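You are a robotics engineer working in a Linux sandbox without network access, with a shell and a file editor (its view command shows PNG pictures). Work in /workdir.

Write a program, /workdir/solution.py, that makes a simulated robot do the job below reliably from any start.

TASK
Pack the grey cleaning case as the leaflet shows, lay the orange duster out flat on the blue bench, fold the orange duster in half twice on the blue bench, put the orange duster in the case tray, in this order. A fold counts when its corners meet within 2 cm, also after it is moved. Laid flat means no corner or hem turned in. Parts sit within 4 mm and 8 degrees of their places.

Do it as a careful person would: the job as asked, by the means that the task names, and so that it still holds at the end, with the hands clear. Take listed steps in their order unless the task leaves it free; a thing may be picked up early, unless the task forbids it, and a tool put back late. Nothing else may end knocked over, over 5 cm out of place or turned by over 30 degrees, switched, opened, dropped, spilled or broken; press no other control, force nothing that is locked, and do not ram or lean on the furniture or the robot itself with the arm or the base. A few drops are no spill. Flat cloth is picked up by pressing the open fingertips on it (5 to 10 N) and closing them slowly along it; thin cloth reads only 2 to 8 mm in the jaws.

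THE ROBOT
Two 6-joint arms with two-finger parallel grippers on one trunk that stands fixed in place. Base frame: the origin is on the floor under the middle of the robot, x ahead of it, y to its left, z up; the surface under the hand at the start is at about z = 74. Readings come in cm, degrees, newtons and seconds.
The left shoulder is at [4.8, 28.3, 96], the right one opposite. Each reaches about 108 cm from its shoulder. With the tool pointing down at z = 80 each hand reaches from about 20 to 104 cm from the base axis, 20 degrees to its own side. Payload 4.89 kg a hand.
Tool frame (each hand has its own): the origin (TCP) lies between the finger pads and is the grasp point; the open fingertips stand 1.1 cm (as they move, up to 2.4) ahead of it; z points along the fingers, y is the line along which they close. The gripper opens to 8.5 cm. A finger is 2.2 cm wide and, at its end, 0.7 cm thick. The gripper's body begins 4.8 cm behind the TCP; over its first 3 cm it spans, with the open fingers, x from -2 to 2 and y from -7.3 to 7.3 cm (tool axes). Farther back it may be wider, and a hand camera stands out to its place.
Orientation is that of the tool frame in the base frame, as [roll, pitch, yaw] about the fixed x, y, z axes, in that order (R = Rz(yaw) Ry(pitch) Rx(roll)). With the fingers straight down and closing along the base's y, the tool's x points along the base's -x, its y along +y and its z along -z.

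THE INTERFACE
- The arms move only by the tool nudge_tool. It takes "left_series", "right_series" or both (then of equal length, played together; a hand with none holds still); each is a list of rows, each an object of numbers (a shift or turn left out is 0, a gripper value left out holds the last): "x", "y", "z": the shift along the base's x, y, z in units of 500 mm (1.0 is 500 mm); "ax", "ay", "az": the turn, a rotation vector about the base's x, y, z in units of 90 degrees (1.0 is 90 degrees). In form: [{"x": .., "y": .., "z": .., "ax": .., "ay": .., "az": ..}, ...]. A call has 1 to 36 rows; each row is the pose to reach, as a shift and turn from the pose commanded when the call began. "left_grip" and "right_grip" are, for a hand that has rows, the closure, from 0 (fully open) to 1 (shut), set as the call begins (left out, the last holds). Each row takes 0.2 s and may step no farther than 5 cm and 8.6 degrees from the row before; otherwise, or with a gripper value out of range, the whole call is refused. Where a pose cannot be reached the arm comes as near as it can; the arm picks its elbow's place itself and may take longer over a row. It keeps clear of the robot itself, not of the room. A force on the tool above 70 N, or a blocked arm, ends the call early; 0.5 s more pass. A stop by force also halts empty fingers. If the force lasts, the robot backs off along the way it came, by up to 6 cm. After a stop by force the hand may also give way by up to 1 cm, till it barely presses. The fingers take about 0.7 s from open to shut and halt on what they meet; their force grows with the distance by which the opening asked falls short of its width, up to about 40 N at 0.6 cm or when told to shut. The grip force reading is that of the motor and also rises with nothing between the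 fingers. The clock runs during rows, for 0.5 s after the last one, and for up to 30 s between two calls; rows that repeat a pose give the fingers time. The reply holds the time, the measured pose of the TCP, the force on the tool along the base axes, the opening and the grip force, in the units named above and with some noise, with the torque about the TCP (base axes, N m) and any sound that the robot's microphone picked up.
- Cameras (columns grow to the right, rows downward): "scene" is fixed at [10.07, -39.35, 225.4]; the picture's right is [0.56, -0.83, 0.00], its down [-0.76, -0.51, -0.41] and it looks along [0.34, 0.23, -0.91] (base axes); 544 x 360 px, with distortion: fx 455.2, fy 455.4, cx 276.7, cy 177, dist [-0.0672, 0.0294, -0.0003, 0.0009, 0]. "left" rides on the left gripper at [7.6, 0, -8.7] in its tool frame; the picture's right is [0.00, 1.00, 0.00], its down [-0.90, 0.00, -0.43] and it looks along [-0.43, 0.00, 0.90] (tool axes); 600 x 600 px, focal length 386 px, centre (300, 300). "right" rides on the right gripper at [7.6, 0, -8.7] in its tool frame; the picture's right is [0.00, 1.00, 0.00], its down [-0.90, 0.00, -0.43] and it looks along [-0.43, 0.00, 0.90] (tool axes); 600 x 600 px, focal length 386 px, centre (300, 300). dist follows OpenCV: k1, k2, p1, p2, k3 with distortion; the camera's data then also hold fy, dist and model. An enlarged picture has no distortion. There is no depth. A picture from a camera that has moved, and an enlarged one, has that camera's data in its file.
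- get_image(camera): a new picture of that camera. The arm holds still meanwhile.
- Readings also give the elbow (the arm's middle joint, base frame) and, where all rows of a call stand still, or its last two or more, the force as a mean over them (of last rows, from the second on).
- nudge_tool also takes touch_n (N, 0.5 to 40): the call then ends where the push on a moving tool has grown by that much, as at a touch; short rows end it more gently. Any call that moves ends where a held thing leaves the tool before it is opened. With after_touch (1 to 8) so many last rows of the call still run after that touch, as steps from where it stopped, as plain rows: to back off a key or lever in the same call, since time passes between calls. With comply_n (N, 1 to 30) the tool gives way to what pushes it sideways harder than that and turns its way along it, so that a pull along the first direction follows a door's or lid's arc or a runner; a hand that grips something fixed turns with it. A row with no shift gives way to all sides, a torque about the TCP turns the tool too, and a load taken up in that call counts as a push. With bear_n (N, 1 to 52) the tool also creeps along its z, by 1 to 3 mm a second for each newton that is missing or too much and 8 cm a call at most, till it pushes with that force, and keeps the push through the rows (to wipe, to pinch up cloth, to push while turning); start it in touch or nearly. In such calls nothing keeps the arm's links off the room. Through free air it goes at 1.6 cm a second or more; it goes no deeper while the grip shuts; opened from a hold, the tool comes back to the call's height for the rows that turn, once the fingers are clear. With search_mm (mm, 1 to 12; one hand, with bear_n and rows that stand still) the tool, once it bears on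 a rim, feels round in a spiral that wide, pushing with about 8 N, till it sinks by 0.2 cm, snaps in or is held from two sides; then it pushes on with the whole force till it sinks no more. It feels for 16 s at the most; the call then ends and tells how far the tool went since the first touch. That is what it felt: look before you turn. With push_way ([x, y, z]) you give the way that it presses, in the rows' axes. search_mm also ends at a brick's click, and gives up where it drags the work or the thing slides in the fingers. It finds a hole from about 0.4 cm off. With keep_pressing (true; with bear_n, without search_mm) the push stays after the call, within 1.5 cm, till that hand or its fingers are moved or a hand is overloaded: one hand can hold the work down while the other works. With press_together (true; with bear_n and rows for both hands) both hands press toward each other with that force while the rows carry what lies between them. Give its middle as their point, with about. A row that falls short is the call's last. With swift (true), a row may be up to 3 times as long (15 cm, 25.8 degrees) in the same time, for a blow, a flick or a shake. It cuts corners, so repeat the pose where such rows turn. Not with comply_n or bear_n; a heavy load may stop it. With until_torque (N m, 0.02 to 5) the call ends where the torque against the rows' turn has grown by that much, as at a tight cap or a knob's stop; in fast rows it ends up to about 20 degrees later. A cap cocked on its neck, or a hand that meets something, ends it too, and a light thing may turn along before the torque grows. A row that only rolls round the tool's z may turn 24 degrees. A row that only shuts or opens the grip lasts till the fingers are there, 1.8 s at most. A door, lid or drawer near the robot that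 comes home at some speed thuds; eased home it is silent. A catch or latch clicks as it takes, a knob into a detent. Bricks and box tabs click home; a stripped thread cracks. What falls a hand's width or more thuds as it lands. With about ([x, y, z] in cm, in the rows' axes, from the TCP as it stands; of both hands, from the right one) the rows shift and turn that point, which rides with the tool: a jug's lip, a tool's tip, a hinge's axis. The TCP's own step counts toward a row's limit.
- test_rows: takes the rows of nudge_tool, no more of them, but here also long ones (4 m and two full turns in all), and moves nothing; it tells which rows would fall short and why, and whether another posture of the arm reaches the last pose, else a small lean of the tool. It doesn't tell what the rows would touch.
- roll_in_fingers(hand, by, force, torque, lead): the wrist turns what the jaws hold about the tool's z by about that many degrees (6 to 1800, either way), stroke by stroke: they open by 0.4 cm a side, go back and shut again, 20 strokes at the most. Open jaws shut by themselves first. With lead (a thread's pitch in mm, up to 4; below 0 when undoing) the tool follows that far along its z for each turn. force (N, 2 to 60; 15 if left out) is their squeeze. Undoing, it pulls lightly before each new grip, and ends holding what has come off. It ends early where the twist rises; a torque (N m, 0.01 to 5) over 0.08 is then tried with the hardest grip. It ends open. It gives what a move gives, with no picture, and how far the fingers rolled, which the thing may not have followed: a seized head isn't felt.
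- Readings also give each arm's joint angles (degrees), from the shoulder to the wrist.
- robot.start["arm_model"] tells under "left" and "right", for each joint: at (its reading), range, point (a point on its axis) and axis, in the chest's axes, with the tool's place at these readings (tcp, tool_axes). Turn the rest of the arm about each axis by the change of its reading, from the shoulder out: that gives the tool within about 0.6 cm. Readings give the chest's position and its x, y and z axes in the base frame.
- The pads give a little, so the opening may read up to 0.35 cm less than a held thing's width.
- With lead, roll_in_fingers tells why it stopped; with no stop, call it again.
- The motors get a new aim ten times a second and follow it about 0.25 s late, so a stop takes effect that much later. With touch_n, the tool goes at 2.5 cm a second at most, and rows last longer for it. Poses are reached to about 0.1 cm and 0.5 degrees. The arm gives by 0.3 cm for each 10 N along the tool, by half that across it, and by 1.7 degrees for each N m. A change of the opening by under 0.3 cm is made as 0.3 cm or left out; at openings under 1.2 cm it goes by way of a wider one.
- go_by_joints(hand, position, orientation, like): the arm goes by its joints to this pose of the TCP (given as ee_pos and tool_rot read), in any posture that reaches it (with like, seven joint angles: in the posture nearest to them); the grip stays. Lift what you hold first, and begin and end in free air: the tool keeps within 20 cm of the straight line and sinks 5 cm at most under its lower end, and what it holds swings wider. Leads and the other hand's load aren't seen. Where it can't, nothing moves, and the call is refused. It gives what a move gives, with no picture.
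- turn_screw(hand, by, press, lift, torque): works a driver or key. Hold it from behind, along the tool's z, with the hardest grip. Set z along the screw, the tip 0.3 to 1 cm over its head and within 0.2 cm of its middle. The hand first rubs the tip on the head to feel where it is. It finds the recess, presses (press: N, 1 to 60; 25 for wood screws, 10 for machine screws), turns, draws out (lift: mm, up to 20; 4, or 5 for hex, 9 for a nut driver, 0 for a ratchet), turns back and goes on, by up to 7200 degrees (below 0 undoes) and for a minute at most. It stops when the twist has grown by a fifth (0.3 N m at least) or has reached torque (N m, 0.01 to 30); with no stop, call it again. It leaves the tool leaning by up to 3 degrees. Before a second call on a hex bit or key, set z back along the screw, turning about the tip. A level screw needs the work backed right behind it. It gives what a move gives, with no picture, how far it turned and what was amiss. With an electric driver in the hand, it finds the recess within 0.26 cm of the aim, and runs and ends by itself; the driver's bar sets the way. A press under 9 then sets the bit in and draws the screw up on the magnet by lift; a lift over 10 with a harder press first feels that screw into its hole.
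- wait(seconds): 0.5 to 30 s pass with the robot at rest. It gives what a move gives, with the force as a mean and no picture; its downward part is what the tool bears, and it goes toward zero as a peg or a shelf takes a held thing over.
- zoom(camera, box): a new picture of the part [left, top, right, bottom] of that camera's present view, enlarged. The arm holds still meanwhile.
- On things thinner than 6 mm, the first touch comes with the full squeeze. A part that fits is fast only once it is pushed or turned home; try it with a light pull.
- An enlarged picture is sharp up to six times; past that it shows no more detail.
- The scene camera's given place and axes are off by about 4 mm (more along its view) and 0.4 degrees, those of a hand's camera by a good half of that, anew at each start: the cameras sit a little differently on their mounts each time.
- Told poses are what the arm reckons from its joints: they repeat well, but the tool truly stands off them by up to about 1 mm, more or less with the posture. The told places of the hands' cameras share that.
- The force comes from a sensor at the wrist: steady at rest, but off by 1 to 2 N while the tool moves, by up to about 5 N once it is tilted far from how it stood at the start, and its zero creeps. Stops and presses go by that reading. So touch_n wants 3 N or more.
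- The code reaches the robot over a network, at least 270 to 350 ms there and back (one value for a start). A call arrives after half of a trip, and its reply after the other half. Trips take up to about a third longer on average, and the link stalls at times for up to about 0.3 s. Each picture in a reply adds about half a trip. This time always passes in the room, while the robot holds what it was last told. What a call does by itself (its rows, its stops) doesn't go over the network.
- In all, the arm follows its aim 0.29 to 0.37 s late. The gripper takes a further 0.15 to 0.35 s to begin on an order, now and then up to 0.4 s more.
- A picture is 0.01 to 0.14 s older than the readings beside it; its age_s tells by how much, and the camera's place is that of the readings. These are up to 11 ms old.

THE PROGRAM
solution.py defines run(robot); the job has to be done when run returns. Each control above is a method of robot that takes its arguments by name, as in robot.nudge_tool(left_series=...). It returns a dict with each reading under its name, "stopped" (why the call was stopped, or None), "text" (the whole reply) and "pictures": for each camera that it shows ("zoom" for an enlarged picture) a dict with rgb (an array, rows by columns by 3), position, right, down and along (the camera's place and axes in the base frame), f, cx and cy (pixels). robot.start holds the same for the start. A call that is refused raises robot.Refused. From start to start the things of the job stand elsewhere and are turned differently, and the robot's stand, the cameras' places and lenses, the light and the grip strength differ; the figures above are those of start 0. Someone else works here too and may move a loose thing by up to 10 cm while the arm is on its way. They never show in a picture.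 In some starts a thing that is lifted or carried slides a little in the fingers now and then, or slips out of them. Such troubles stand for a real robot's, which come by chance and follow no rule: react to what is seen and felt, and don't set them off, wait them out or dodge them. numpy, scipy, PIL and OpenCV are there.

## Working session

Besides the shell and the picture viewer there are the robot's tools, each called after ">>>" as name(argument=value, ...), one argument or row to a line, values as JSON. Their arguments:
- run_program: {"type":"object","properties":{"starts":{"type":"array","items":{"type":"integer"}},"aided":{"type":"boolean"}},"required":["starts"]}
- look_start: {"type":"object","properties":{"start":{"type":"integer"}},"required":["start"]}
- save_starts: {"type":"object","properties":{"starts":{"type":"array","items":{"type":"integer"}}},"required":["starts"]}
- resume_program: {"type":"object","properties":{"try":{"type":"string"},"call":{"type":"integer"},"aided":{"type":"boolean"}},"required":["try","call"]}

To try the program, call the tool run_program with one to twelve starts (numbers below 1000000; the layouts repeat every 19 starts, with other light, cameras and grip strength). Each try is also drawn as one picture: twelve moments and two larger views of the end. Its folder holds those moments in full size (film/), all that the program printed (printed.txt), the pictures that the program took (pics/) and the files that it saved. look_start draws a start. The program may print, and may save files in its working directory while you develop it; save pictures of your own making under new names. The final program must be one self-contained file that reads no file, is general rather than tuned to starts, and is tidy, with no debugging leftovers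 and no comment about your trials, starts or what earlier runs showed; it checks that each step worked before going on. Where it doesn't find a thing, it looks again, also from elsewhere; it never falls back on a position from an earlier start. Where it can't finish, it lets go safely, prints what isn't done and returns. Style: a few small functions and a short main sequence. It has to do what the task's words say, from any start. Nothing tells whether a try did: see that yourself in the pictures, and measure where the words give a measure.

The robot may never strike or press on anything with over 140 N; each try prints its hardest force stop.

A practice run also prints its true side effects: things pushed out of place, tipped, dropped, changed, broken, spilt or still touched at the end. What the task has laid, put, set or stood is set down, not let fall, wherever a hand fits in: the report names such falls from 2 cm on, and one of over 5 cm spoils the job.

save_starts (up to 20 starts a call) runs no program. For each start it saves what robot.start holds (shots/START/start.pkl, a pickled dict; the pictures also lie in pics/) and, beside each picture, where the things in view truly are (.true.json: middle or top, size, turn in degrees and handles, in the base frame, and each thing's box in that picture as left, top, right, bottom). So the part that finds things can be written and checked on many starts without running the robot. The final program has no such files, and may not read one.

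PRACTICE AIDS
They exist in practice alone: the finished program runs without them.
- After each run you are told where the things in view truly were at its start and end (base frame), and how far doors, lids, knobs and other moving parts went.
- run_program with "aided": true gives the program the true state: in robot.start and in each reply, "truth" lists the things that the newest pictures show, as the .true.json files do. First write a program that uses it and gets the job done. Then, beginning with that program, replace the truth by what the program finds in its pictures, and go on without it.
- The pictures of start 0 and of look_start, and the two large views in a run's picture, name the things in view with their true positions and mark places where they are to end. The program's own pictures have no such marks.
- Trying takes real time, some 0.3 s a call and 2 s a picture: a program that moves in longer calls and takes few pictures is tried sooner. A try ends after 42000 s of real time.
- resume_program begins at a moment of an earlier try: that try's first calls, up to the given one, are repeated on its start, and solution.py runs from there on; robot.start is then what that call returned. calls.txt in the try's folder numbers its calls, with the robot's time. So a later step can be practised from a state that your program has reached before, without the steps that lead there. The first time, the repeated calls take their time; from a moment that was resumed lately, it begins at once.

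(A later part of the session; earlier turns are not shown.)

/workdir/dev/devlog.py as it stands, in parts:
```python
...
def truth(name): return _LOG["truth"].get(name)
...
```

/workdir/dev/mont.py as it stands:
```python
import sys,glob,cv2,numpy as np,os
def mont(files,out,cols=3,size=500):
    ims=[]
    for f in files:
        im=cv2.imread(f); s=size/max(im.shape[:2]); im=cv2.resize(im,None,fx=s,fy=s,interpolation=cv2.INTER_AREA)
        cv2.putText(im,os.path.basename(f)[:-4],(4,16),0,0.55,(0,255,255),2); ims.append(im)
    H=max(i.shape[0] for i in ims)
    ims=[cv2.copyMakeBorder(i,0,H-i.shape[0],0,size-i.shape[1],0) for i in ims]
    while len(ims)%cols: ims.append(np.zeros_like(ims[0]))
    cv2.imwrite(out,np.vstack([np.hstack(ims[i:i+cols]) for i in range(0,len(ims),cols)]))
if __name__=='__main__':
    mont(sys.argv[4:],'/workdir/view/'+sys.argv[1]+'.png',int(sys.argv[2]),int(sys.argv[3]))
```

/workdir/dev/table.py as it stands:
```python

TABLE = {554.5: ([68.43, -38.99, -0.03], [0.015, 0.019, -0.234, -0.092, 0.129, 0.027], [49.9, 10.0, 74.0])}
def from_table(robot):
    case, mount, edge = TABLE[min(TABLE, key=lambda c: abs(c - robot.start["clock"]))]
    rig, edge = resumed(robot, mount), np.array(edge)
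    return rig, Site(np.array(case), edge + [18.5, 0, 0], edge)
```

```bash
cd /workdir/dev; sed -n 26,52p p3_cloth.py; cat devlog.py; cat /tmp/lg.sh /tmp/table.py /tmp/pics.sh /tmp/fl.sh /tmp/rd.py; ls /workdir; ls /workdir/tries 2>/dev/null | tail -5
```

```text
    frame = at(middle_xy, z) + turn("z", yaw).apply(np.array([[1, 1, 0], [-1, 1, 0], [-1, -1, 0], [1, -1, 0]]) * at(size, 0) / 2)
    corners = np.array([outline[np.argmax(outline @ heading(yaw + 45 + 90 * k))] for k in range(4)])
    hidden = np.pad(view.colours == UNSEEN, 1, constant_values=True).astype(np.uint8)
    whole = not (cv2.dilate(hidden, np.ones((7, 7)))[1:-1, 1:-1] & mask).any()
    return Duster(outline, at(middle_xy, z), abs(area), frame, corners), whole


def look_down(rig, case, spot, height):
    """A picture of the bench around the spot, taken by the right hand if it reaches."""
    poses = {hand: (at(spot + [-0.11 * height, 0.1 * height * SIDE[hand], 0], BENCH_Z + height), tool()) for hand in HANDS}
    hand = "right" if reaches("right", *poses["right"]) else "left"
    rig.move({hand: [poses[hand]], OTHER[hand]: [parked(OTHER[hand], case)]}, gaps=dict.fromkeys(HANDS, OPEN), settle=1)
    return rig.look(hand)


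def find_site(rig, case):
    """Measure the bench's front edge beside the case."""
    withdraw(rig)
    y = max(case[1] + 47, 10)
    plan = Plan((10, y - 25), (80, y + 15), 0.1)
    for back in (3, 13):
        colours = plan.colours([look_down(rig, case, at([case[0] - back, y - 8], BENCH_Z), 47)], BENCH_Z)[0]
        first = int(np.median(np.argmax(plan.opened(colours == BENCH, 1.5), axis=0)))
        if first > 10 and np.mean(colours[first - 10] != UNSEEN) > 0.5:
            edge = at([plan.cells[first, 0, 0], y], BENCH_Z)
            log("edge", edge)
            return Site(case, edge + [18.5, 0, 0], edge)

# ---- development only
import time as _time, json as _json
np.set_printoptions(suppress=True, linewidth=200)
_LOG = {"robot": None, "clock": 0, "truth": {}, "t0": _time.time(), "n": 0, "file": None}
def log(*a):
    if _LOG["file"] is None: _LOG["file"] = open("log.txt", "w")
    print(f"[{_LOG['clock']:.0f}s #{_LOG['n']} r{_time.time()-_LOG['t0']:.0f}]", *a, file=_LOG["file"], flush=True)
def truth(name): return _LOG["truth"].get(name)
class Spy:
    def __init__(s, robot):
        s._r = robot; s.start = robot.start; s.Refused = robot.Refused; s._note(robot.start)
    def _note(s, r):
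        _LOG["clock"] = r.get("clock", _LOG["clock"])
        for t in r.get("truth", []): _LOG["truth"][t["name"]] = t
        if r.get("truth"):
            with open("truth.jsonl", "a") as f: f.write(_json.dumps([_LOG["n"], r["truth"]]) + "\n")
        if r.get("stopped") and "as much as was asked" not in r["stopped"]: log("STOP", r["stopped"].split(";")[0][:200])
        if "text" in r and _LOG["n"]:
            with open("texts.txt", "a") as f: f.write(f"#{_LOG['n']} " + r["text"] + "\n")
        return r
    def __getattr__(s, name):
        f = getattr(s._r, name)
        def call(**kw):
            _LOG["n"] += 1
            return s._note(f(**kw))
        return call

def cloth_truth():
    t = truth("orange duster")
    if t:
        c = np.array(t["own_corners"])
        log("  true", c.tolist(), "open", t["lies_open"], "top", t["top_z"], "sides", np.round(norm(c - np.roll(c, 1, 0)), 1), np.round(norm(c[:2] - c[2:]), 1))
        return c

def resumed(robot, mount=None):
    spy = Spy(robot)
    start = dict(robot.start)
    start["pictures"] = {h: spy.get_image(camera=h)["pictures"][h] for h in HANDS}
    spy.start = start
    rig = Rig(spy)
    if mount is not None: rig.mount["right"] = np.array(mount)
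    return rig

def fold_truth(way):
    """true corner mismatches as (along way, across, up)"""
    t = truth("orange duster")
    if not t: return
    c = np.array(t["own_corners"]); R = np.array([way, np.cross(UP, way), UP])
    pairs = [(i, j) for i in range(4) for j in range(i) if norm(c[i] - c[j]) < 8]
    log("  MISS", [(np.round(R @ (c[i] - c[j]) * np.sign(c[i][2] - c[j][2] + 1e-6), 1).tolist(), round(float(norm(c[i] - c[j])), 1)) for i, j in pairs], "top", t["top_z"])

def brief_truth():
    t = truth("orange duster")
    return t and ("open", t["lies_open"], "z", [round(c[2] - 74, 1) for c in t["own_corners"]], round(t["top_z"] - 74, 1))

def corner_span():
    t = truth("orange duster")
    if not t: return
    c = np.array(t["own_corners"]); c = c[np.argsort(-c[:, 2])]
    return round(float(norm(c[0] - c[1])), 1)

def corners_from(point):
    t = truth("orange duster")
    return t and [np.round(c - point, 1).tolist() for c in np.array(t["own_corners"]) if norm(c - point) < 14]

def corners_all():
    t = truth("orange duster")
    return t and np.round(np.array(t["own_corners"]) - [0, 0, 74], 1).tolist()
#!/bin/bash
# lg.sh N : logs of the last N runs, brief
cd /workdir; for R in $(ls runs | tail -${1:-1}); do echo == $R; grep -v "\] duster" runs/$R/log.txt | sed -E 's/ r[0-9]+\]/]/; s/^\[[0-9]+s (#[0-9]+)\]/\1/; s/np.float64//g; s/\(\[[-0-9., ]+\], /(/g' | tr -d "',[" | cut -c1-${2:-140}; grep -h -A3 Traceback runs/$R/printed.txt | tail -3; done
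import sys,re,glob
# table.py RUN:CALL ... -> dev/table.py
out={}
for a in sys.argv[1:]:
    run,call,*src=a.split(':')
    src=src[0] if src else run
    clock=float(next(l for l in open(f'/workdir/runs/{run}/calls.txt') if l.split()[0]==call).split()[1])
    t=open(f'/workdir/runs/{src}/log.txt').read()
    m=re.search(r'PACKED \[(.*?)\] (\[.*\])',t); e=re.search(r'edge \[(.*?)\]',t)
    out[clock]=([float(x) for x in m[1].split()],eval(m[2]),[float(x) for x in e[1].split()])
open('/workdir/dev/table.py','w').write('\nTABLE = '+repr(out)+'''
def from_table(robot):
    case, mount, edge = TABLE[min(TABLE, key=lambda c: abs(c - robot.start["clock"]))]
    rig, edge = resumed(robot, mount), np.array(edge)
    return rig, Site(np.array(case), edge + [18.5, 0, 0], edge)
''')
#!/bin/bash
# pics.sh run cols size [first] : montage of the try's pictures
cd /workdir; python3 dev/mont.py a $2 $3 $(ls runs/$1/pics/*.png | sed -n "${4:-1},${5:-\$}p")
#!/bin/bash
sed -n '/\] duster /,$p' /workdir/runs/$1/log.txt | sed -E 's/ r[0-9]+\]/]/; s/^\[[0-9]+s (#[0-9]+)\]/\1/; s/np.float64//g' | tr -d "'," | cut -c1-${2:-230}
import sys,re
def load(run):
    d={};n=None
    for l in open(f'/workdir/runs/{run}/texts.txt'):
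        m=re.match(r'#(\d+) (.*)',l)
        if m: n=int(m[1]); d[n]={}; l=m[2]
        if ': ' in l:
            k,v=l.strip().split(': ',1); d[n][k]=v
        if l.startswith('stopped'): d[n]['stop']=l.strip()[:70]
    return d
def show(run,a,b):
    d=load(run)
    for n in range(a,b+1):
        r=d.get(n,{})
        if 'clock' in r: print(n,r['clock'],*[f"{h[0].upper()} {r[h+'_ee_pos']} y{r[h+'_tool_rot'].split(',')[-1][:-1]} F{r[h+'_force']} g{r[h+'_finger_gap']}/{r[h+'_gripper_force']}".replace(', ',' ') for h in('left','right')],r.get('stop',''))
if __name__=='__main__': show(sys.argv[1],int(sys.argv[2]),int(sys.argv[3]))
__pycache__
dev
pics
runs
shots
solution.py
start0
view
```

```bash
cd /workdir/dev; cat p2_pack.py
```

```text
# ---------------------------------------------------------------- packing

TRAVEL_Z = 91.0
LOOKOUT_Z = 116.0
HOVER = 2.7
YAW_RANGE = {"left": (-150, 110), "right": (-110, 150)}
# Lookouts of the left and the right hand, from the case's middle.
SURVEY_SPOTS = (((-8, 66), (-6, 18)), ((2, 46), (4, 4)), ((-18, 80), (-14, 34)), ((16, 74), (12, 36)))


def parked(hand, case):
    return (at([46, 50], LOOKOUT_Z) if hand == "left" else in_case(case, [-10, -10, LOOKOUT_Z])), tool()


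def withdraw(rig):
    """Draw low hands back along their fingers, to above everything on the bench."""
    for hand in HANDS:
        position, rotation = rig.pose(hand)
        if position[2] < TRAVEL_Z + 5:
            back = position - rotation.apply([0, 0, 9])
            rig.go(hand, (back, rotation), (at(back, max(back[2], TRAVEL_Z + 8)), rotation))


def locate_case(rig, empty):
    """Look for the case from above with the right hand; the sockets of these parts are empty."""
    for spot in ((48, -36), (58, -30), (44, -44), (54, -20)):
        rig.go("right", (at(spot, LOOKOUT_Z), tool()), settle=1)
        view = rig.look("right")
        case = find_case(view)
        if case is not None:
            return fit_case(view, case, empty)[0] if empty else case
    raise Failed("the case is not in sight")


def calibrate_on_case(rig, case):
    """Measure the right camera's mounting on the empty sockets; returns the case's refined place."""
    views = []
    for yaw, offset in ((-70, (0, -3, 20)), (0, (2, 0, 14)), (90, (0, 8, 22)), (90, (-6, 4, 12))):
        pose = in_case(case, np.add([SOCKET_ROW, 0, CASE_TOP], offset)), tool(case[2] + yaw)
        rig.go("right", pose, settle=1)
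        views.append(rig.look_at("right", in_case(case, socket_rims(PARTS)[0]), 45))
    rig.mount["right"], case = calibrate(views, case)
    return case


def survey(rig, case, parts, first):
    """Look over the bench with both hands, from more places until the first of the parts is found."""
    views = []
    withdraw(rig)
    for spots in np.roll(SURVEY_SPOTS, -first, axis=0):
        rig.move({hand: [(at(case[:2] + spot, LOOKOUT_Z), tool())] for hand, spot in zip(HANDS, spots)},
                 gaps=dict.fromkeys(HANDS, OPEN), settle=1)
        views += [rig.look(hand) for hand in HANDS]
        found = find_case(views[-1]) if spots[1][1] < 20 else None
        if found is not None and norm(found[:2] - case[:2]) > 2:
            case = locate_case(rig, parts)
        seen = Survey(deepcopy(views), case, parts)
        if parts[0] in seen.places:
            return seen
    raise Failed(f"the {parts[0].name} is not in sight")


def grasp_pose(part, place, yaw, along):
    """The tool pose that takes a standing part by its top, or a lying one `along` from its foot."""
    if stands(place):
        rotation, tips = swing(UP, place.axis) * tool(yaw), place.foot + part.hold * place.axis
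    else:
        flat = bearing(place.axis)
        rotation = swing(heading(flat), place.axis) * tool(yaw + wrap(flat - yaw, 180))
        tips = place.foot + along * place.axis + rotation.apply([0, 0, min(radius(part) - 0.25, 1.2)])
    return tips - rotation.apply([0, 0, tip_length(2 * radius(part))]), rotation


def overhead(part, place, yaw):
    """The tool pose that has the camera above the part, with all of it in view."""
    return at(middle(part, place) + (7.6 if stands(place) else 4.5) * heading(yaw), TRAVEL_Z), tool(yaw)


def choose_grasp(seen, hand, part, options):
    """Of these (yaw, along), the first within reach that leaves the fingers room, or None."""
    place, ranked = seen.places[part], []
    room = seen.room(part, low=not stands(place))
    for rank, (yaw, along) in enumerate(options):
        position, rotation = grasp_pose(part, place, yaw, along)
        span = radius(part) + np.array([0.8, 1.5, 3.0, 4.5])
        gaps = seen.plan.value(room, position + np.outer([span, -span], rotation.apply([0, 1, 0]))).reshape(2, 4)
        if (YAW_RANGE[hand][0] < yaw < YAW_RANGE[hand][1] and reaches(hand, position, rotation)
                and reaches(hand, *overhead(part, place, yaw)) and gaps[:, :2].min() > 0.6
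                and (hand == "right" or position[1] > seen.case[1])):
            ranked.append((min(gaps.min(), 3.0) - 0.02 * rank, yaw, along))
    return max(ranked)[1:] if ranked else None


def free_spot(seen, part):
    """A clear spot on the bench near the case that both hands reach."""
    room = np.minimum(seen.room(part, low=True), seen.inside + 2) * ~over_case(seen.case, seen.plan.cells)
    spots = seen.plan.points(BENCH_Z)[::4, ::4].reshape(-1, 3)
    merit = np.minimum(room[::4, ::4].ravel(), 10) - 0.1 * norm(spots - in_case(seen.case, [0, 22, BENCH_Z]))
    return next(spot for spot in spots[np.argsort(-merit)]
                if reaches("right", spot + 3 * UP, tool()) and reaches("left", at(spot + [2, -9, 0], TRAVEL_Z), tool(-90)))


def holds_part(rig, hand):
    return hand in rig.held and 0.7 < rig.gap(hand) < 5


def hold(rig, hand, part, place):
    """Shut the fingers on a part at this place, and note how it sits in them."""
    rig.grip({hand: 0}, rows=2)
    position, rotation = rig.pose(hand)
    rig.held[hand] = Place(rotation.inv().apply(place.foot - position), rotation.inv().apply(place.axis))
    log("gripped", rig.gap(hand), rig.state[f"{hand}_gripper_force"])
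    if not holds_part(rig, hand):
        raise Failed(f"the {hand} hand missed the {part.name}")


def held_place(rig, hand):
    position, rotation = rig.pose(hand)
    return Place(position + rotation.apply(rig.held[hand].foot), rotation.apply(rig.held[hand].axis))


def with_foot_at(rig, hand, foot, rotation):
    """The tool pose that brings the held part's foot there."""
    return foot - rotation.apply(rig.held[hand].foot), rotation


def carry(rig, hand, part, *feet, rotation=None, **options):
    """Take the held part's foot through these points."""
    rotation = rig.rotation(hand) if rotation is None else rotation
    stopped = rig.go(hand, *(with_foot_at(rig, hand, foot, rotation) for foot in feet), **options)
    if not holds_part(rig, hand) or stopped and "touch_n" not in options:
        raise Failed(f"the {part.name} did not get where it was carried")


def low_way(seen, part, start, end):
    """Points for the held part's foot: close over the bench, around or else over what is in the way."""
    room, clearance = seen.room(part), 5.0 if stands(start) else 12.0
    aside, ways = unit(np.cross(UP, end - start.foot)), []
    count = int(norm(end - start.foot) / 8) + 1
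    for detour in (0, 5, -5, 10, -10):
        via = (start.foot + end) / 2 + detour * aside
        way = np.concatenate([np.linspace(start.foot, via, count, endpoint=False), np.linspace(via, end, count + 1)])
        levels = np.where(over_case(seen.case, way, CASE_SIZE + 5), CASE_TOP + HOVER, BENCH_Z + HOVER)
        levels[seen.plan.value(room, way) < clearance] = BENCH_Z + 11
        way[:, 2] = maximum_filter(levels, 3)
        cost = way[:, 2].mean() + 0.05 * abs(detour) + 9 * (detour != 0 and seen.plan.value(seen.inside, via) < 10)
        ways.append((cost, way))
    way = min(ways, key=lambda option: option[0])[1]
    way[:2, 2] = np.maximum(way[:2, 2], start.foot[2] + 1)
    return way[[0, *range(len(way))]]


def transport(rig, hand, part, seen, feet, rotation):
    """Lift the held part and take its foot through these points."""
    way = low_way(seen, part, held_place(rig, hand), feet[0])
    turns = [tool(*angles) for angles in np.linspace(tool_angles(hand, rig.rotation(hand)), tool_angles(hand, rotation), len(way))]
    poses = [with_foot_at(rig, hand, *step) for step in [*zip(way, turns), *product(feet, [rotation])]]
    if rig.go(hand, *poses, settle=1) or not holds_part(rig, hand):
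        raise Failed(f"the {part.name} did not get where it was carried")


def release(rig, hand, part):
    rig.grip({hand: 2 * radius(part) + 1.6}, rows=2)
    del rig.held[hand]
    rig.shift(hand, rig.rotation(hand).apply([0, 0, -10]))


def set_down(rig, hand, part, seen):
    """Put the held part on a clear spot; a lying part ends with its top toward the right."""
    spot, axis = free_spot(seen, part), rig.held[hand].axis
    if axis[2] > -0.7:
        rotation = tool(90 * np.sign(axis[0]))
        spot = spot + radius(part) * UP - rotation.apply(axis) * length(part) / 2
    else:
        rotation = tool(30, 60) if part is BRUSH else tool()
    transport(rig, hand, part, seen, [spot + HOVER * UP], rotation)
    carry(rig, hand, part, spot - 0.8 * UP, touch_n=3.5)
    release(rig, hand, part)


def take(rig, hand, part, seen, grasp):
    """Look closely at the part and grip it where it rests."""
    place = seen.places[part]
    position, rotation = overhead(part, place, grasp[0])
    rig.move({hand: [(position + 10 * UP, rotation), (position, rotation)],
              OTHER[hand]: [parked(OTHER[hand], seen.case)] * 2}, settle=1)
    view = seen.tidy(rig.look_at(hand, np.concatenate(solids(part, place)), 45), part)
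    (score, place), *reversed_fit = (fit_part([view], part, guess, 6) for guess in either_way(part, place))
    log(f"close look {part.name} {score:.2f}", np.round([*middle(part, place), bearing(place.axis)], 2), [round(f[0], 2) for f in reversed_fit])
    if score < max([0.4] + [fit[0] for fit in reversed_fit]):
        raise Failed(f"the {part.name} is not where it was thought to be")
    position, rotation = grasp_pose(part, place, *grasp)
    depth = length(part) - part.hold if stands(place) else 2 * radius(part)
    clear = position - rotation.apply([0, 0, depth + 1])
    rig.go(hand, (at(clear, max(clear[2], TRAVEL_Z - 2)), rotation), (clear, rotation),
           gap=2 * radius(part) + 1.8, settle=2)
    rig.go(hand, (position, rotation), touch_n=4)
    if norm(rig.position(hand) - position) > 0.9:
        raise Failed(f"something is in the way at the {part.name}")
    hold(rig, hand, part, place)
    if part is BRUSH and not stands(place) and rig.gap(hand) > 1.4:
        hold(rig, hand, part, Place(place.foot - 0.2 * UP, place.axis))


def inspect(rig, hand, part, seen):
    """Find the part's place in space from two close pictures, as it may lean or lie on something."""
    centre, views = middle(part, seen.places[part]), []
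    rig.go(OTHER[hand], parked(OTHER[hand], seen.case))
    for offset in ([-10, 0, 7], [0, 8 * np.sign(-centre[1]), 7]):
        position, rotation = overhead(part, seen.places[part], 0)
        rig.go(hand, (position + offset, rotation), settle=1)
        views.append(seen.tidy(rig.look(hand), part))
    score, place = find_part(views, part, lambda point: norm(point - centre) < 12, free=True)
    if score < 0.35:
        raise Failed(f"the {part.name} is no longer where it was")
    if place.axis[2] > 0.99 or abs(place.axis[2]) < 0.12:
        axis = UP if stands(place) else heading(bearing(place.axis))
        place = Place(middle(part, place) - axis * length(part) / 2, axis)
    seen.places[part] = place


def drag_clear(rig, hand, part, seen):
    """Draw a lying part away from what it lies against, with the fingertips on it."""
    place = seen.places[part]
    top = middle(part, place) + (radius(part) + tip_length(0)) * UP
    across = unit(np.cross(UP, place.axis))
    way = max((across, -across), key=lambda way: seen.plan.value(seen.room(part, low=True), top + 2.5 * way))
    rotation = tool(wrap(bearing(across), 180))
    rig.go(hand, (at(top, TRAVEL_Z + 4), rotation), (top + 2 * UP, rotation), gap=0)
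    rig.go(hand, (top - UP, rotation), touch_n=3)
    rig.shift(hand, 4 * way, speed=4, bear_n=3)


def relay(rig, part, seen):
    """Move the part to where it can be taken better."""
    place = seen.places[part]
    if stands(place):
        options = [(yaw, 0) for yaw in sorted(range(-90, 91, 15), key=abs)]
    else:
        options = [(wrap(bearing(place.axis) + flip), length(part) * share)
                   for share in (0.45, 0.3, 0.6, 0.15, 0.7) for flip in (0, 180)]
    for hand in HANDS:
        grasp = choose_grasp(seen, hand, part, options)
        if grasp:
            take(rig, hand, part, seen, grasp)
            return set_down(rig, hand, part, seen)
    if stands(place):
        raise Failed(f"the {part.name} is out of reach")
    drag_clear(rig, nearer_hand(middle(part, place)), part, seen)


def nearer_hand(point):
    return "left" if point[1] > 0 else "right"


def hand_over(rig, part, seen):
    """Pass a part that the left hand took lying to the right hand, which takes it by its top."""
    foot = free_spot(seen, part) + [0, 4, 11]
    transport(rig, "left", part, seen, [foot], tool(-90))
    axis, rotation = tool(90, 45).apply(-UP), tool(90, 45)
    rig.move({"left": [with_foot_at(rig, "left", foot, tool(-90, 45))],
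              "right": [(foot + (length(part) + 8) * axis, rotation)]}, gaps={"right": 2 * radius(part) + 2.4})
    if not holds_part(rig, "left"):
        raise Failed(f"the {part.name} slipped out of the left hand")
    place = held_place(rig, "left")
    position = place.foot + place.axis * (part.hold + tip_length(2 * radius(part)))
    rig.go("right", (position + (length(part) - part.hold + 1) * axis, rotation), settle=1)
    if rig.go("right", (position, rotation), touch_n=5):
        raise Failed(f"the {part.name} sits askew in the left hand")
    hold(rig, "right", part, place)
    release(rig, "left", part)
    foot = held_place(rig, "right").foot
    rig.move({"left": [parked("left", seen.case)], "right": [with_foot_at(rig, "right", foot, tool(90))]})


def lower_into_socket(rig, part, foot, rotation):
    """Lower the held part till it touches, feel for the socket if it has stopped too high; returns where its foot is."""
    carry(rig, "right", part, at(foot, CASE_TOP + HOVER - 0.4), rotation=rotation, settle=1)
    carry(rig, "right", part, foot - 1.2 * UP, rotation=rotation, touch_n=4)
    touched = held_place(rig, "right").foot[2]
    log("lowered", part.name, np.round(held_place(rig, "right").foot - foot, 2), rig.state["right_force"])
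    if touched > SOCKET_FLOOR + 1.2:
        rig.grip({"right": 0}, rows=3, bear_n=8, search_mm=10)
        log("searched", np.round(held_place(rig, "right").foot - foot, 2))
        if held_place(rig, "right").foot[2] > max(SOCKET_FLOOR + 1.2, touched - 2.2):
            raise Failed(f"the {part.name} did not go into its socket")
    return held_place(rig, "right").foot


def insert(rig, part, seen):
    """Carry the part over its socket, look again, seat it and see that it stands there."""
    yaw = 0 if part is BRUSH and rig.gap("right") > 1.4 else 90
    way = [(SOCKET_ROW - 7, 12), (SOCKET_ROW - 7, part.socket), (SOCKET_ROW, part.socket)]
    way = way[int(over_case(seen.case, held_place(rig, "right").foot)):]
    transport(rig, "right", part, seen, [in_case(seen.case, [*point, CASE_TOP + HOVER]) for point in way],
              tool(yaw + seen.case[2]))
    view = seen.tidy(rig.look("right"), part)
    blank_out(view, part, held_place(rig, "right"))
    case, contrast = fit_case(view, seen.case, PARTS[PARTS.index(part):][:3])
    log("case", np.round(case, 2), round(contrast, 2), truth("grey cleaning case") and truth("grey cleaning case")["centre"])
    if contrast > 0.1:
        seen.case = case
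    foot = seat(seen.case, part).foot
    seen.case = seen.case + at(lower_into_socket(rig, part, foot, tool(yaw + seen.case[2])) - foot, 0)
    release(rig, "right", part)
    rig.go("right", (at(foot - 12 * heading(seen.case[2]), TRAVEL_Z + 6), tool()), gap=OPEN, settle=1)
    if not shows_seated(rig.look("right"), seen.case, part):
        raise Failed(f"the {part.name} does not stand in its socket")


def pack_part(rig, part, seen, careful):
    """One step toward packing the part; returns whether it is in."""
    if careful or over_case(seen.case, middle(part, seen.places[part]), CASE_SIZE + 4):
        inspect(rig, nearer_hand(seen.places[part].foot), part, seen)
    place = seen.places[part]
    if stands(place):
        hand, options = "right", [(yaw, 0) for yaw in sorted(range(-45, 140, 15), key=lambda yaw: abs(yaw - 85))]
    else:
        hand, options = "left", [(bearing(place.axis), along) for along in (2.5, 1.5, 3.5) if along < part.hold - 1.9]
    grasp = choose_grasp(seen, hand, part, options)
    log("grasp", hand, grasp)
    if grasp is None:
        relay(rig, part, seen)
        return False
    take(rig, hand, part, seen, grasp)
    if hand == "left":
        hand_over(rig, part, seen)
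    insert(rig, part, seen)
    return True


def put_back(rig, part, seen):
    """After a failed step: set down the part, if a hand still holds it."""
    for hand in ("right", "left"):
        if holds_part(rig, hand):
            try:
                set_down(rig, hand, part, seen)
            except Failed:
                pass
    rig.held.clear()


def pack(rig):
    """Put the parts in their sockets in the leaflet's order; returns the case's place."""
    case = calibrate_on_case(rig, locate_case(rig, PARTS))
    for index, part in enumerate(PARTS):
        failures = 0
        for _ in range(12):
            seen = survey(rig, case, PARTS[index:], failures // 2)
            try:
                packed = pack_part(rig, part, seen, failures % 3 == 2)
            except Failed as failure:
                log("FAILED:", failure, rig.gap("left"), rig.gap("right"))
                put_back(rig, part, seen)
                packed, failures = False, failures + 1
            case = seen.case
            if packed:
                break
        else:
            raise Failed(f"the {part.name} is not packed")
    return case
```

```bash
cd /workdir; /tmp/lg.sh 1 260; ls runs/060_start34 runs/060_start34/pics runs/060_start34/film; python3 /tmp/rd.py 060_start34 52 75
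```

```text
== 060_start34
#13 REC 0 turned 1.3 2 77.5 7.6 0.4] 48.2 7.3 0.7] 47.6 7.0 -0.4] 77.1 7.8 0.1]]
#13 depths {left: (1.9942866818227898) right: (1.8451298702366585)}
#16 peek 8.5 77.5 7.6 0.4] 48.2 7.3 0.7] 47.6 7.0 -0.4] 77.1 7.8 0.1]]
#19 peek 8.5 77.5 7.6 0.4] 48.8 6.9 2.2] 48.0 7.0 1.1] 77.1 7.8 0.1]]
#22 peek 6 77.5 7.6 0.4] 49.2 6.7 2.5] 48.3 6.8 1.3] 77.1 7.8 0.1]]
#25 peek 4 77.5 7.6 0.4] 49.1 6.7 2.5] 48.2 6.8 1.5] 77.1 7.8 0.1]]
#28 peek 2.2 77.5 7.6 0.4] 49.2 6.6 2.5] 48.2 6.7 1.5] 77.1 7.8 0.1]]
#31 peek 0 77.4 7.8 0.5] 48.7 7.1 1.8] 48.4 6.7 2.0] 76.9 8.0 0.1]]
#31 clamped (0.33 15.0) (0.25 31.0)]
#31 back 30 77.4 7.8 0.5] 48.7 7.1 1.8] 48.4 6.7 2.0] 76.9 8.0 0.1]]
#34 above 77.4 7.8 0.5] 74.1 7.5 5.1] 74.3 7.0 5.7] 76.9 8.0 0.1]]
#35 down 75.8  0.4 74. ] 77.6 7.8 74.2] 77.8 -7.0 74.2]]
#41 REC 0 two 1.2 6 78.5 7.7 0.3] 78.3 7.5 0.5] 78.4 7.1 0.9] 78.1 7.9 0.1]]
#48 REC 0 pressed 1.1 6 78.5 7.7 0.3] 78.3 7.5 0.5] 78.3 7.1 0.9] 78.1 7.9 0.1]]
#56 REC 0 slid 1.0 6 61.4 8.2 0.3] 61.2 8.0 0.5] 61.0 7.7 0.8] 61.0 8.4 0.1]]
#56 depths {right: (2.5205865239420193)}
#62 clamped (0.95 30.6)]
#64 hang 0.25 57.5 -41.0 0.5] 60.3 -45.9 0.5] 69.2 -55.5 0.5] 69.6 -52.3 0.4]]
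#70 REC 0 tray 6.2 2 55.8 -39.6 0.5] 59.1 -44.8 0.5] 72.1 -45.8 0.8] 73.1 -45.8 0.5]]
runs/060_start34:
calls.txt
cycles.jsonl
film
film.png
log.txt
pics
printed.txt
solution.py
texts.txt
truth.jsonl

runs/060_start34/film:
00_554s.png
01_554s.png
02_585s.png
03_585s.png
04_616s.png
05_616s.png
06_651s.png
07_651s.png
08_686s.png
09_686s.png
10_701s.png
11_701s.png

runs/060_start34/pics:
273_zoom.json
273_zoom.png
274_left.json
274_left.png
275_right.json
275_right.png
277_right.json
277_right.png
286_right.json
286_right.png
287_zoom.json
287_zoom.png
289_zoom.json
289_zoom.png
290_zoom.json
290_zoom.png
292_zoom.json
292_zoom.png
293_zoom.json
293_zoom.png
295_zoom.json
295_zoom.png
296_zoom.json
296_zoom.png
298_zoom.json
298_zoom.png
299_zoom.json
299_zoom.png
301_zoom.json
301_zoom.png
302_zoom.json
302_zoom.png
304_zoom.json
304_zoom.png
305_zoom.json
305_zoom.png
307_left.json
307_left.png
308_right.json
308_right.png
315_right.json
315_right.png
316_zoom.json
316_zoom.png
322_right.json
322_right.png
323_zoom.json
323_zoom.png
331_right.json
331_right.png
332_zoom.json
332_zoom.png
346_right.json
346_right.png
347_zoom.json
347_zoom.png
52 658.3 L [46.04 49.99 116.01] y -179.8 F[-0.1 0.9 0.5] g8.53/0.0 R [51.79 0.83 75.95] y 179.6 F[1.6 0.0 3.4] g7.08/1.0 
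53 660.9 L [46.05 49.99 116.01] y -179.8 F[0.2 0.8 0.2] g8.53/0.1 R [51.6 0.71 98.79] y 179.6 F[0.2 0.1 -0.4] g7.05/0.0 
54 662.9 L [45.9 50.07 116.0] y -179.8 F[-0.1 0.7 0.1] g8.53/0.0 R [50.81 -1.71 101.98] y -179.9 F[0.4 0.3 0.2] g8.53/0.1 
57 669.6 L [46.01 49.94 115.99] y 179.7 F[0.0 0.5 0.1] g8.53/0.1 R [50.43 0.8 73.41] y -90.1 F[1.4 -0.5 -0.8] g8.53/0.1 
58 671.8 L [46.08 50.05 115.99] y 179.7 F[-0.3 0.0 0.0] g8.53/0.0 R [51.62 0.8 77.19] y -90.6 F[1.6 -0.5 -1.3] g8.53/0.1 
59 673.7 L [45.97 49.99 115.98] y -179.8 F[-0.1 0.4 -0.2] g8.53/0.1 R [50.37 0.88 77.4] y -90.1 F[1.8 -0.3 -1.1] g6.05/0.1 
60 675.1 L [45.99 50.0 115.98] y -179.8 F[0.1 0.7 -0.1] g8.53/0.0 R [49.42 0.78 76.96] y -90.1 F[1.9 -0.4 -1.2] g4.05/0.0 
61 676.5 L [45.99 50.0 116.07] y -179.8 F[0.0 0.8 -0.2] g8.53/0.0 R [48.58 0.88 76.54] y -90.6 F[1.7 -0.3 -1.6] g2.25/0.1 
62 678.2 L [46.0 50.0 115.98] y 179.7 F[-0.1 0.6 0.2] g8.53/0.0 R [48.09 0.83 76.24] y -90.1 F[1.9 -0.7 -0.9] g0.95/30.6 
63 686.4 L [45.99 49.97 115.99] y 179.7 F[-0.2 0.7 -0.1] g8.53/0.0 R [64.81 -55.08 90.49] y 179.8 F[0.3 0.0 0.3] g0.25/31.1 
64 688.1 L [46.01 49.96 115.99] y 179.7 F[0.4 1.0 -0.3] g8.53/0.1 R [64.85 -55.09 89.85] y 179.8 F[0.4 -0.1 0.0] g0.25/31.3 
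65 693.0 L [46.0 49.97 115.99] y 179.7 F[0.4 0.2 -0.3] g8.53/0.0 R [64.84 -33.09 77.65] y 180.0 F[-0.1 0.3 0.6] g0.25/31.0 
66 694.8 L [46.01 49.96 115.99] y 179.7 F[0.0 0.1 -0.1] g8.53/0.1 R [64.84 -33.1 77.66] y 180.0 F[-0.2 0.2 0.3] g2.05/0.0 
67 697.5 L [46.01 49.96 115.98] y 179.7 F[0.2 0.1 -0.2] g8.53/0.0 R [64.79 -28.59 99.0] y -180.0 F[0.1 0.3 -0.1] g2.05/0.1 
68 699.8 L [46.02 49.99 116.01] y -179.8 F[0.2 0.1 -0.1] g8.53/0.0 R [61.8 -41.79 102.02] y -179.8 F[0.4 0.1 0.1] g8.47/0.0 
```

```bash
cd /workdir; python3 - <<'E'
import json,numpy as np
for l in open('runs/060_start34/truth.jsonl'):
    n,t=json.loads(l)
    for x in t:
        if x['name']=='orange duster' and n>=54: print(n,np.round(np.array(x['own_corners'])-[0,0,74],1).tolist(),x['top_z'],x.get('centre'),x.get('size'))
E
python3 dev/mont.py a 4 480 runs/060_start34/pics/{331_right,332_zoom,346_right,347_zoom}.png runs/060_start34/film/{08,09,10,11}*.png
```

```text
54 [[61.4, 8.2, 0.3], [61.2, 8.0, 0.5], [61.0, 7.7, 0.8], [61.0, 8.4, 0.1]] 75.4 [54.2, 1.2, 74.2] None
55 [[61.4, 8.2, 0.3], [61.2, 8.0, 0.5], [61.0, 7.7, 0.8], [61.0, 8.4, 0.1]] 75.4 [54.2, 1.2, 74.2] None
56 [[61.4, 8.2, 0.3], [61.2, 8.0, 0.5], [61.0, 7.7, 0.8], [61.0, 8.4, 0.1]] 75.4 [54.2, 1.2, 74.2] None
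57 [[61.4, 8.2, 0.3], [61.2, 8.0, 0.5], [61.0, 7.7, 0.8], [61.0, 8.4, 0.1]] 75.4 [54.2, 1.2, 74.2] None
58 [[61.5, 8.2, 0.3], [61.3, 8.0, 0.5], [61.1, 7.7, 0.8], [61.1, 8.4, 0.1]] 76.5 [54.4, 1.2, 74.5] None
59 [[62.2, 8.3, 0.3], [62.0, 8.1, 0.5], [61.9, 7.8, 0.8], [61.8, 8.5, 0.1]] 76.3 [55.1, 1.2, 74.4] None
60 [[62.2, 8.3, 0.3], [62.0, 8.1, 0.5], [61.9, 7.9, 0.8], [61.8, 8.5, 0.1]] 76.2 [55.1, 1.2, 74.4] None
61 [[62.2, 8.3, 0.3], [62.1, 8.1, 0.5], [61.9, 7.8, 0.8], [61.8, 8.5, 0.1]] 76.3 [55.1, 1.2, 74.4] None
62 [[62.2, 8.3, 0.3], [62.0, 8.1, 0.5], [61.7, 7.8, 0.7], [61.8, 8.5, 0.1]] 75.9 [55.1, 1.2, 74.4] None
63 [[57.5, -41.0, 0.5], [60.3, -45.9, 0.5], [69.3, -54.8, 1.2], [69.5, -52.2, 1.0]] 90.4 [62.7, -52.5, 80.3] None
64 [[57.5, -41.0, 0.5], [60.3, -45.9, 0.5], [69.2, -55.5, 0.5], [69.6, -52.3, 0.4]] 89.8 [62.7, -52.6, 79.9] None
65 [[55.8, -39.6, 0.5], [59.1, -44.8, 0.5], [71.9, -45.8, 0.8], [73.0, -45.8, 0.5]] 79.3 [63.7, -41.9, 75.8] None
66 [[55.8, -39.6, 0.5], [59.1, -44.8, 0.5], [72.1, -45.8, 0.8], [73.1, -45.8, 0.5]] 79.4 [63.7, -42.0, 75.8] None
67 [[55.8, -39.6, 0.5], [59.1, -44.8, 0.5], [72.1, -45.8, 0.8], [73.1, -45.8, 0.5]] 79.3 [63.7, -42.0, 75.7] None
68 [[55.8, -39.6, 0.5], [59.1, -44.8, 0.5], [72.1, -45.8, 0.8], [73.1, -45.8, 0.5]] 79.3 [63.7, -42.0, 75.7] None
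69 [[55.8, -39.6, 0.5], [59.1, -44.8, 0.5], [72.1, -45.8, 0.8], [73.1, -45.8, 0.5]] 79.3 [63.7, -42.0, 75.7] None
70 [[55.8, -39.6, 0.5], [59.1, -44.8, 0.5], [72.1, -45.8, 0.8], [73.1, -45.8, 0.5]] 79.3 [63.7, -42.0, 75.7] None
```

View /workdir/view/a.png

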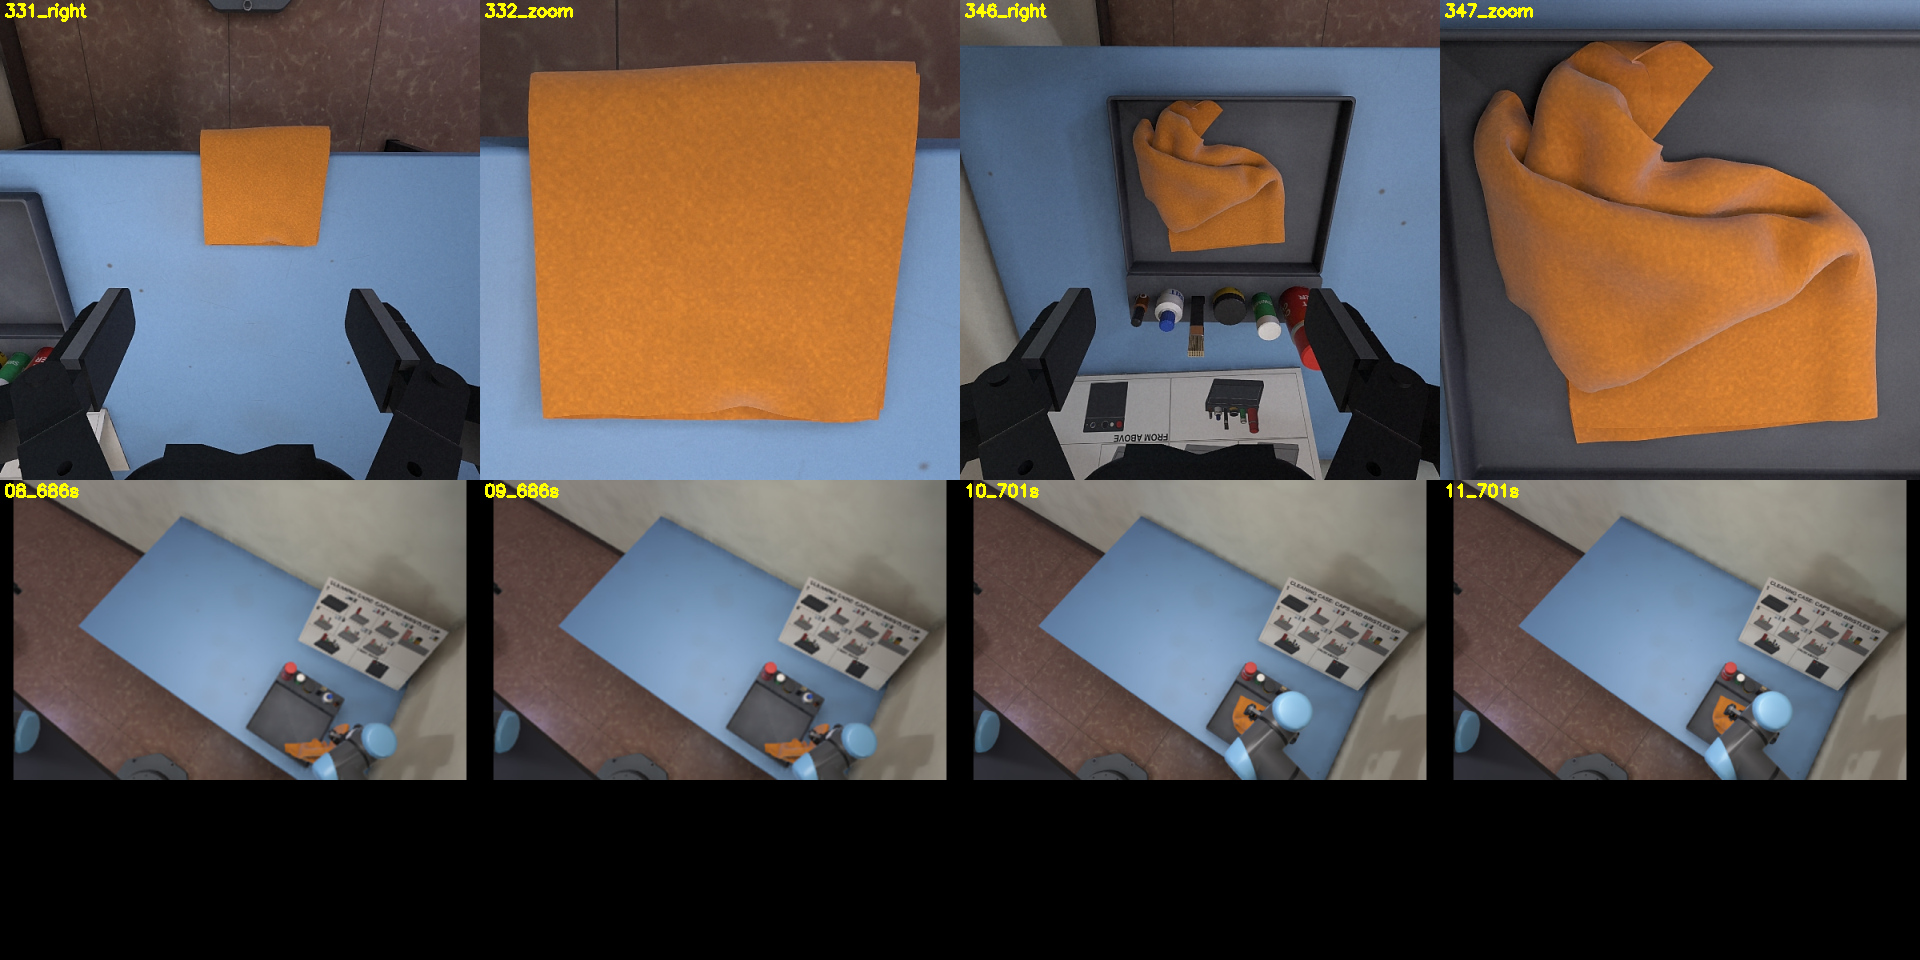

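```bash
cd /workdir; grep -H -E "clamped|\] hang|REC . (tray|slid|two)" runs/05[2-9]_*/log.txt | sed -E 's/runs\///; s/log.txt:\[[0-9]+s//; s/ r[0-9]+\]//' | cut -c1-110 | grep -E "clamped|tray|hang 0" | tail -50
```

```text
052_start19/ #262 clamped 1.32 29.8
052_start19/ #264 hang 0.35 [[43.0, -61.3, 4.1], [44.1, -62.6, 1.3], [43.9, -61.9, 1.6], [45.2, -60.2, 1.6]]
052_start19/ #271 REC 0 tray 4.1 6 [[41.3, -47.4, 0.5], [43.5, -50.8, 1.2], [43.6, -50.7, 1.0], [44.2, -50.1, 
052_start19/ #401 clamped 0.53 29.3
052_start19/ #403 hang 0.35 [[44.0, -61.5, 2.0], [44.5, -63.7, 1.7], [45.3, -60.7, 1.1], [47.5, -58.1, 2.3]]
052_start19/ #410 REC 1 tray 3.8 6 [[42.7, -50.1, 1.1], [44.7, -51.0, 2.2], [43.9, -51.2, 1.5], [46.3, -49.2, 
052_start23/ #218 clamped 3.04 37.3
052_start25/ #276 clamped 0.49 8.2
052_start25/ #280 hang 0.32 [[57.9, -51.5, 3.6], [60.3, -50.8, 4.2], [58.6, -53.1, 3.2], [57.9, -53.4, 3.7]]
052_start25/ #287 REC 0 tray 2.6 6 [[57.6, -38.0, 0.8], [60.2, -38.3, 0.5], [58.5, -39.2, 1.2], [58.0, -38.8, 
052_start25/ #390 clamped 0.43 26.7
052_start25/ #392 hang 0.35 [[59.2, -53.3, 1.7], [61.4, -50.3, 2.6], [58.3, -51.2, 0.7], [58.7, -53.0, 0.8]]
052_start25/ #399 REC 1 tray 2.5 6 [[57.3, -40.3, 0.7], [59.4, -39.3, 0.6], [57.7, -41.1, 0.5], [57.9, -41.2, 
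052_start26/ #230 clamped 0.47 8.4
052_start26/ #234 hang 0.31 [[53.1, -50.3, 0.1], [47.1, -48.1, 5.2], [46.9, -53.8, 3.1], [47.6, -52.3, 4.0]]
052_start26/ #241 REC 0 tray 8.6 5 [[53.9, -42.0, 0.7], [49.1, -33.7, 0.5], [46.1, -38.4, 0.5], [47.4, -37.4, 
052_start28/ #260 clamped 0.44 37.2
052_start28/ #262 hang 0.41 [[38.9, -55.9, 2.7], [39.3, -55.7, 2.9], [38.4, -59.7, 4.6], [39.2, -56.3, 3.0]]
052_start28/ #269 REC 0 tray 2.1 6 [[38.5, -44.3, 0.7], [38.5, -43.6, 0.5], [37.5, -42.7, 1.2], [38.6, -44.4, 
052_start28/ #369 clamped 0.36 36.3
052_start28/ #371 hang 0.27 [[40.5, -55.1, 0.1], [40.9, -55.5, 0.1], [37.9, -58.4, 2.0], [37.5, -56.3, 3.3]]
052_start28/ #378 REC 1 tray 6.0 6 [[40.4, -47.6, 0.7], [41.0, -47.9, 0.7], [37.7, -45.4, 0.5], [36.8, -43.6, 
052_start32/ #250 clamped 0.39 8.9
052_start32/ #254 hang 0.39 [[48.1, -58.6, 3.9], [49.3, -57.2, 2.4], [49.0, -55.4, 1.9], [48.9, -54.3, 3.2]]
052_start32/ #261 REC 0 tray 2.9 6 [[48.0, -43.0, 2.9], [49.1, -44.5, 1.7], [48.3, -44.7, 0.6], [47.8, -43.2, 
052_start32/ #356 clamped 0.45 9.2
052_start32/ #360 hang 0.33 [[49.5, -53.1, 2.5], [49.0, -57.4, 2.8], [47.7, -57.8, 1.7], [49.4, -55.8, 1.3]]
052_start32/ #367 REC 1 tray 3.3 6 [[46.2, -43.5, 0.5], [47.9, -44.5, 1.1], [47.5, -45.9, 0.8], [48.5, -45.8, 
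052_start34/ #233 clamped 0.47 5.5
052_start34/ #237 hang 0.33 [[58.9, -58.2, 0.9], [59.1, -56.7, 1.8], [58.7, -55.6, 2.5], [59.8, -59.9, 3.6]]
052_start34/ #244 REC 0 tray 2.8 6 [[58.4, -46.2, 0.8], [59.1, -45.5, 0.6], [58.3, -44.2, 0.5], [59.0, -44.0, 
052_start36/ #241 clamped 0.44 28.3
052_start36/ #243 hang 0.36 [[42.6, -52.3, 1.9], [42.5, -52.1, 2.8], [43.1, -49.4, 2.8], [42.6, -53.4, 3.3]]
052_start36/ #250 REC 0 tray 1.3 6 [[42.1, -39.4, 0.7], [41.9, -38.4, 0.6], [42.0, -38.2, 0.5], [41.9, -38.2, 
052_start36/ #477 clamped 0.96 27.9
052_start36/ #479 hang 0.28 [[44.6, -48.2, 1.3], [42.1, -53.0, 3.0], [44.2, -52.4, 0.1], [45.0, -50.7, 0.1]]
052_start36/ #486 REC 1 tray 3.9 6 [[41.4, -39.3, 0.5], [41.9, -39.0, 2.6], [43.1, -41.8, 0.5], [43.3, -42.0, 
055_start34/ #65 clamped 0.47 15.4
055_start34/ #67 hang 0.35 [[57.6, -50.8, 17.7], [63.8, -40.1, 0.5], [62.8, -47.7, 12.9], [63.2, -46.1, 13.8]]
055_start34/ #73 REC 0 tray 7.1 5 [[57.6, -31.0, 1.5], [63.1, -38.8, 0.5], [62.6, -34.0, 0.5], [61.2, -32.0, 0
056_start28/ #97 clamped 0.41 5.4
056_start28/ #101 hang 0.27 [[40.7, -40.3, 0.6], [41.8, -39.5, 0.5], [45.8, -42.9, 0.9], [43.8, -44.9, 15.7]]
056_start28/ #107 REC 0 tray 5.5 3 [[40.7, -40.3, 0.5], [41.8, -39.5, 0.5], [45.5, -43.0, 0.8], [39.6, -30.4, 
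057_start34/ #64 clamped 0.4 31.0
057_start34/ #66 hang 0.33 [[71.0, -56.0, 1.9], [70.7, -53.3, 1.5], [69.1, -52.7, 0.1], [71.3, -54.1, 2.1]]
057_start34/ #72 REC 0 tray 4.0 6 [[71.7, -45.3, 1.1], [71.6, -45.2, 0.5], [69.4, -47.7, 0.5], [72.3, -44.9, 0
```

```bash
cd /workdir/dev; sed -n 1,60p p1_see.py; sed -n 270,285p ../runs/060_start34/calls.txt | cut -c1-100
```

```text
# ---------------------------------------------------------------- the parts and the case

# sections: (from, to, radius, colours) up from the foot; mark: its telling colour and that colour's height;
# socket: its place along the row; hole: the socket's half widths; hold: the fingertips' height on it.
Part = namedtuple("Part", "name sections mark socket hole hold")
CAN, TUBE, JAR, BRUSH, BOTTLE, VIAL = PARTS = (
    Part("contact cleaner can", ((0, 9.1, 2.25, (RED,)), (9.1, 9.55, 2.2, (WHITE,)), (9.55, 12.45, 2.05, (RED,))),
         (RED, 8.0), 9.65, (2.35, 2.35), 7.5),
    Part("swab tube", ((0, 7.6, 1.25, (GREEN,)), (7.6, 8.8, 1.36, (WHITE,))),
         (GREEN, 3.8), 5.05, (1.35, 1.35), 6.2),
    Part("polish jar", ((0, 4.2, 2.0, (YELLOW,)), (4.2, 5.5, 2.08, (DARK, WHITE))),
         (YELLOW, 2.1), 0.7, (2.1, 2.1), 3.5),
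    Part("dusting brush", ((0, 8.5, 0.65, (DARK,)), (8.5, 10.05, 0.6, (WHITE, DARK)), (10.05, 12.2, 0.5, (YELLOW,))),
         (YELLOW, 11.1), -3.3, (0.7, 0.9), 7.0),
    Part("spirit bottle", ((0, 5.7, 1.7, (WHITE,)), (5.7, 8.2, 0.9, (BLUE,))),
         (BLUE, 7.3), -6.9, (1.8, 1.8), 3.7),
    Part("dial oil vial", ((0, 5.1, 0.85, (BROWN, DARK, ORANGE)), (5.1, 7.8, 0.63, (DARK,))),
         (BROWN, 4.2), -10.6, (0.94, 0.94), 3.6),
)
CASE_SIZE, TRAY_SIZE = np.array([28.0, 25.0]), np.array([20.0, 24.2])
CASE_TOP, SOCKET_FLOOR, TRAY_FLOOR = BENCH_Z + 3.6, BENCH_Z + 0.55, BENCH_Z + 0.4
SOCKET_ROW, TRAY_MIDDLE = 10.3, -3.6

# Where a part is: the middle of its foot and the direction to its cap.
Place = namedtuple("Place", "foot axis")


def length(part):
    return part.sections[-1][1]


def radius(part):
    return 0.8 if part is BRUSH else max(section[2] for section in part.sections)


def stands(place):
    return place.axis[2] > 0.7


def middle(part, place):
    return place.foot + place.axis * length(part) / 2


def either_way(part, place):
    """The place, and for a lying part also the same place end for end."""
    return [place] if stands(place) else [place, Place(place.foot + place.axis * length(part), -place.axis)]


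def solids(part, place, extra=0.0):
    """The rim points of each of the part's sections."""
    first = unit(np.cross(place.axis, [0.1, 0.2, 0.3]))
    rim = ring(24)[:, :2] @ np.array([first, np.cross(place.axis, first)])
    return [np.concatenate([place.foot + level * place.axis + (size + extra) * rim
                            for level in (low - extra, high + extra)]) for low, high, size, _ in part.sections]


def colour_worth(colours):
    """What each colour counts where a section of these colours should show."""
    worth = np.zeros(GREY + 1)
270 637.4 s nudge_tool
271 640.0 s nudge_tool
272 642.6 s nudge_tool
273 646.8 s nudge_tool
274 647.3 s get_image
275 647.9 s zoom
276 651.1 s nudge_tool
277 652.9 s nudge_tool
278 654.8 s nudge_tool
279 658.3 s nudge_tool
280 660.9 s nudge_tool
281 662.9 s nudge_tool
282 663.3 s get_image
283 664.0 s zoom
284 669.6 s nudge_tool
285 671.8 s nudge_tool
```

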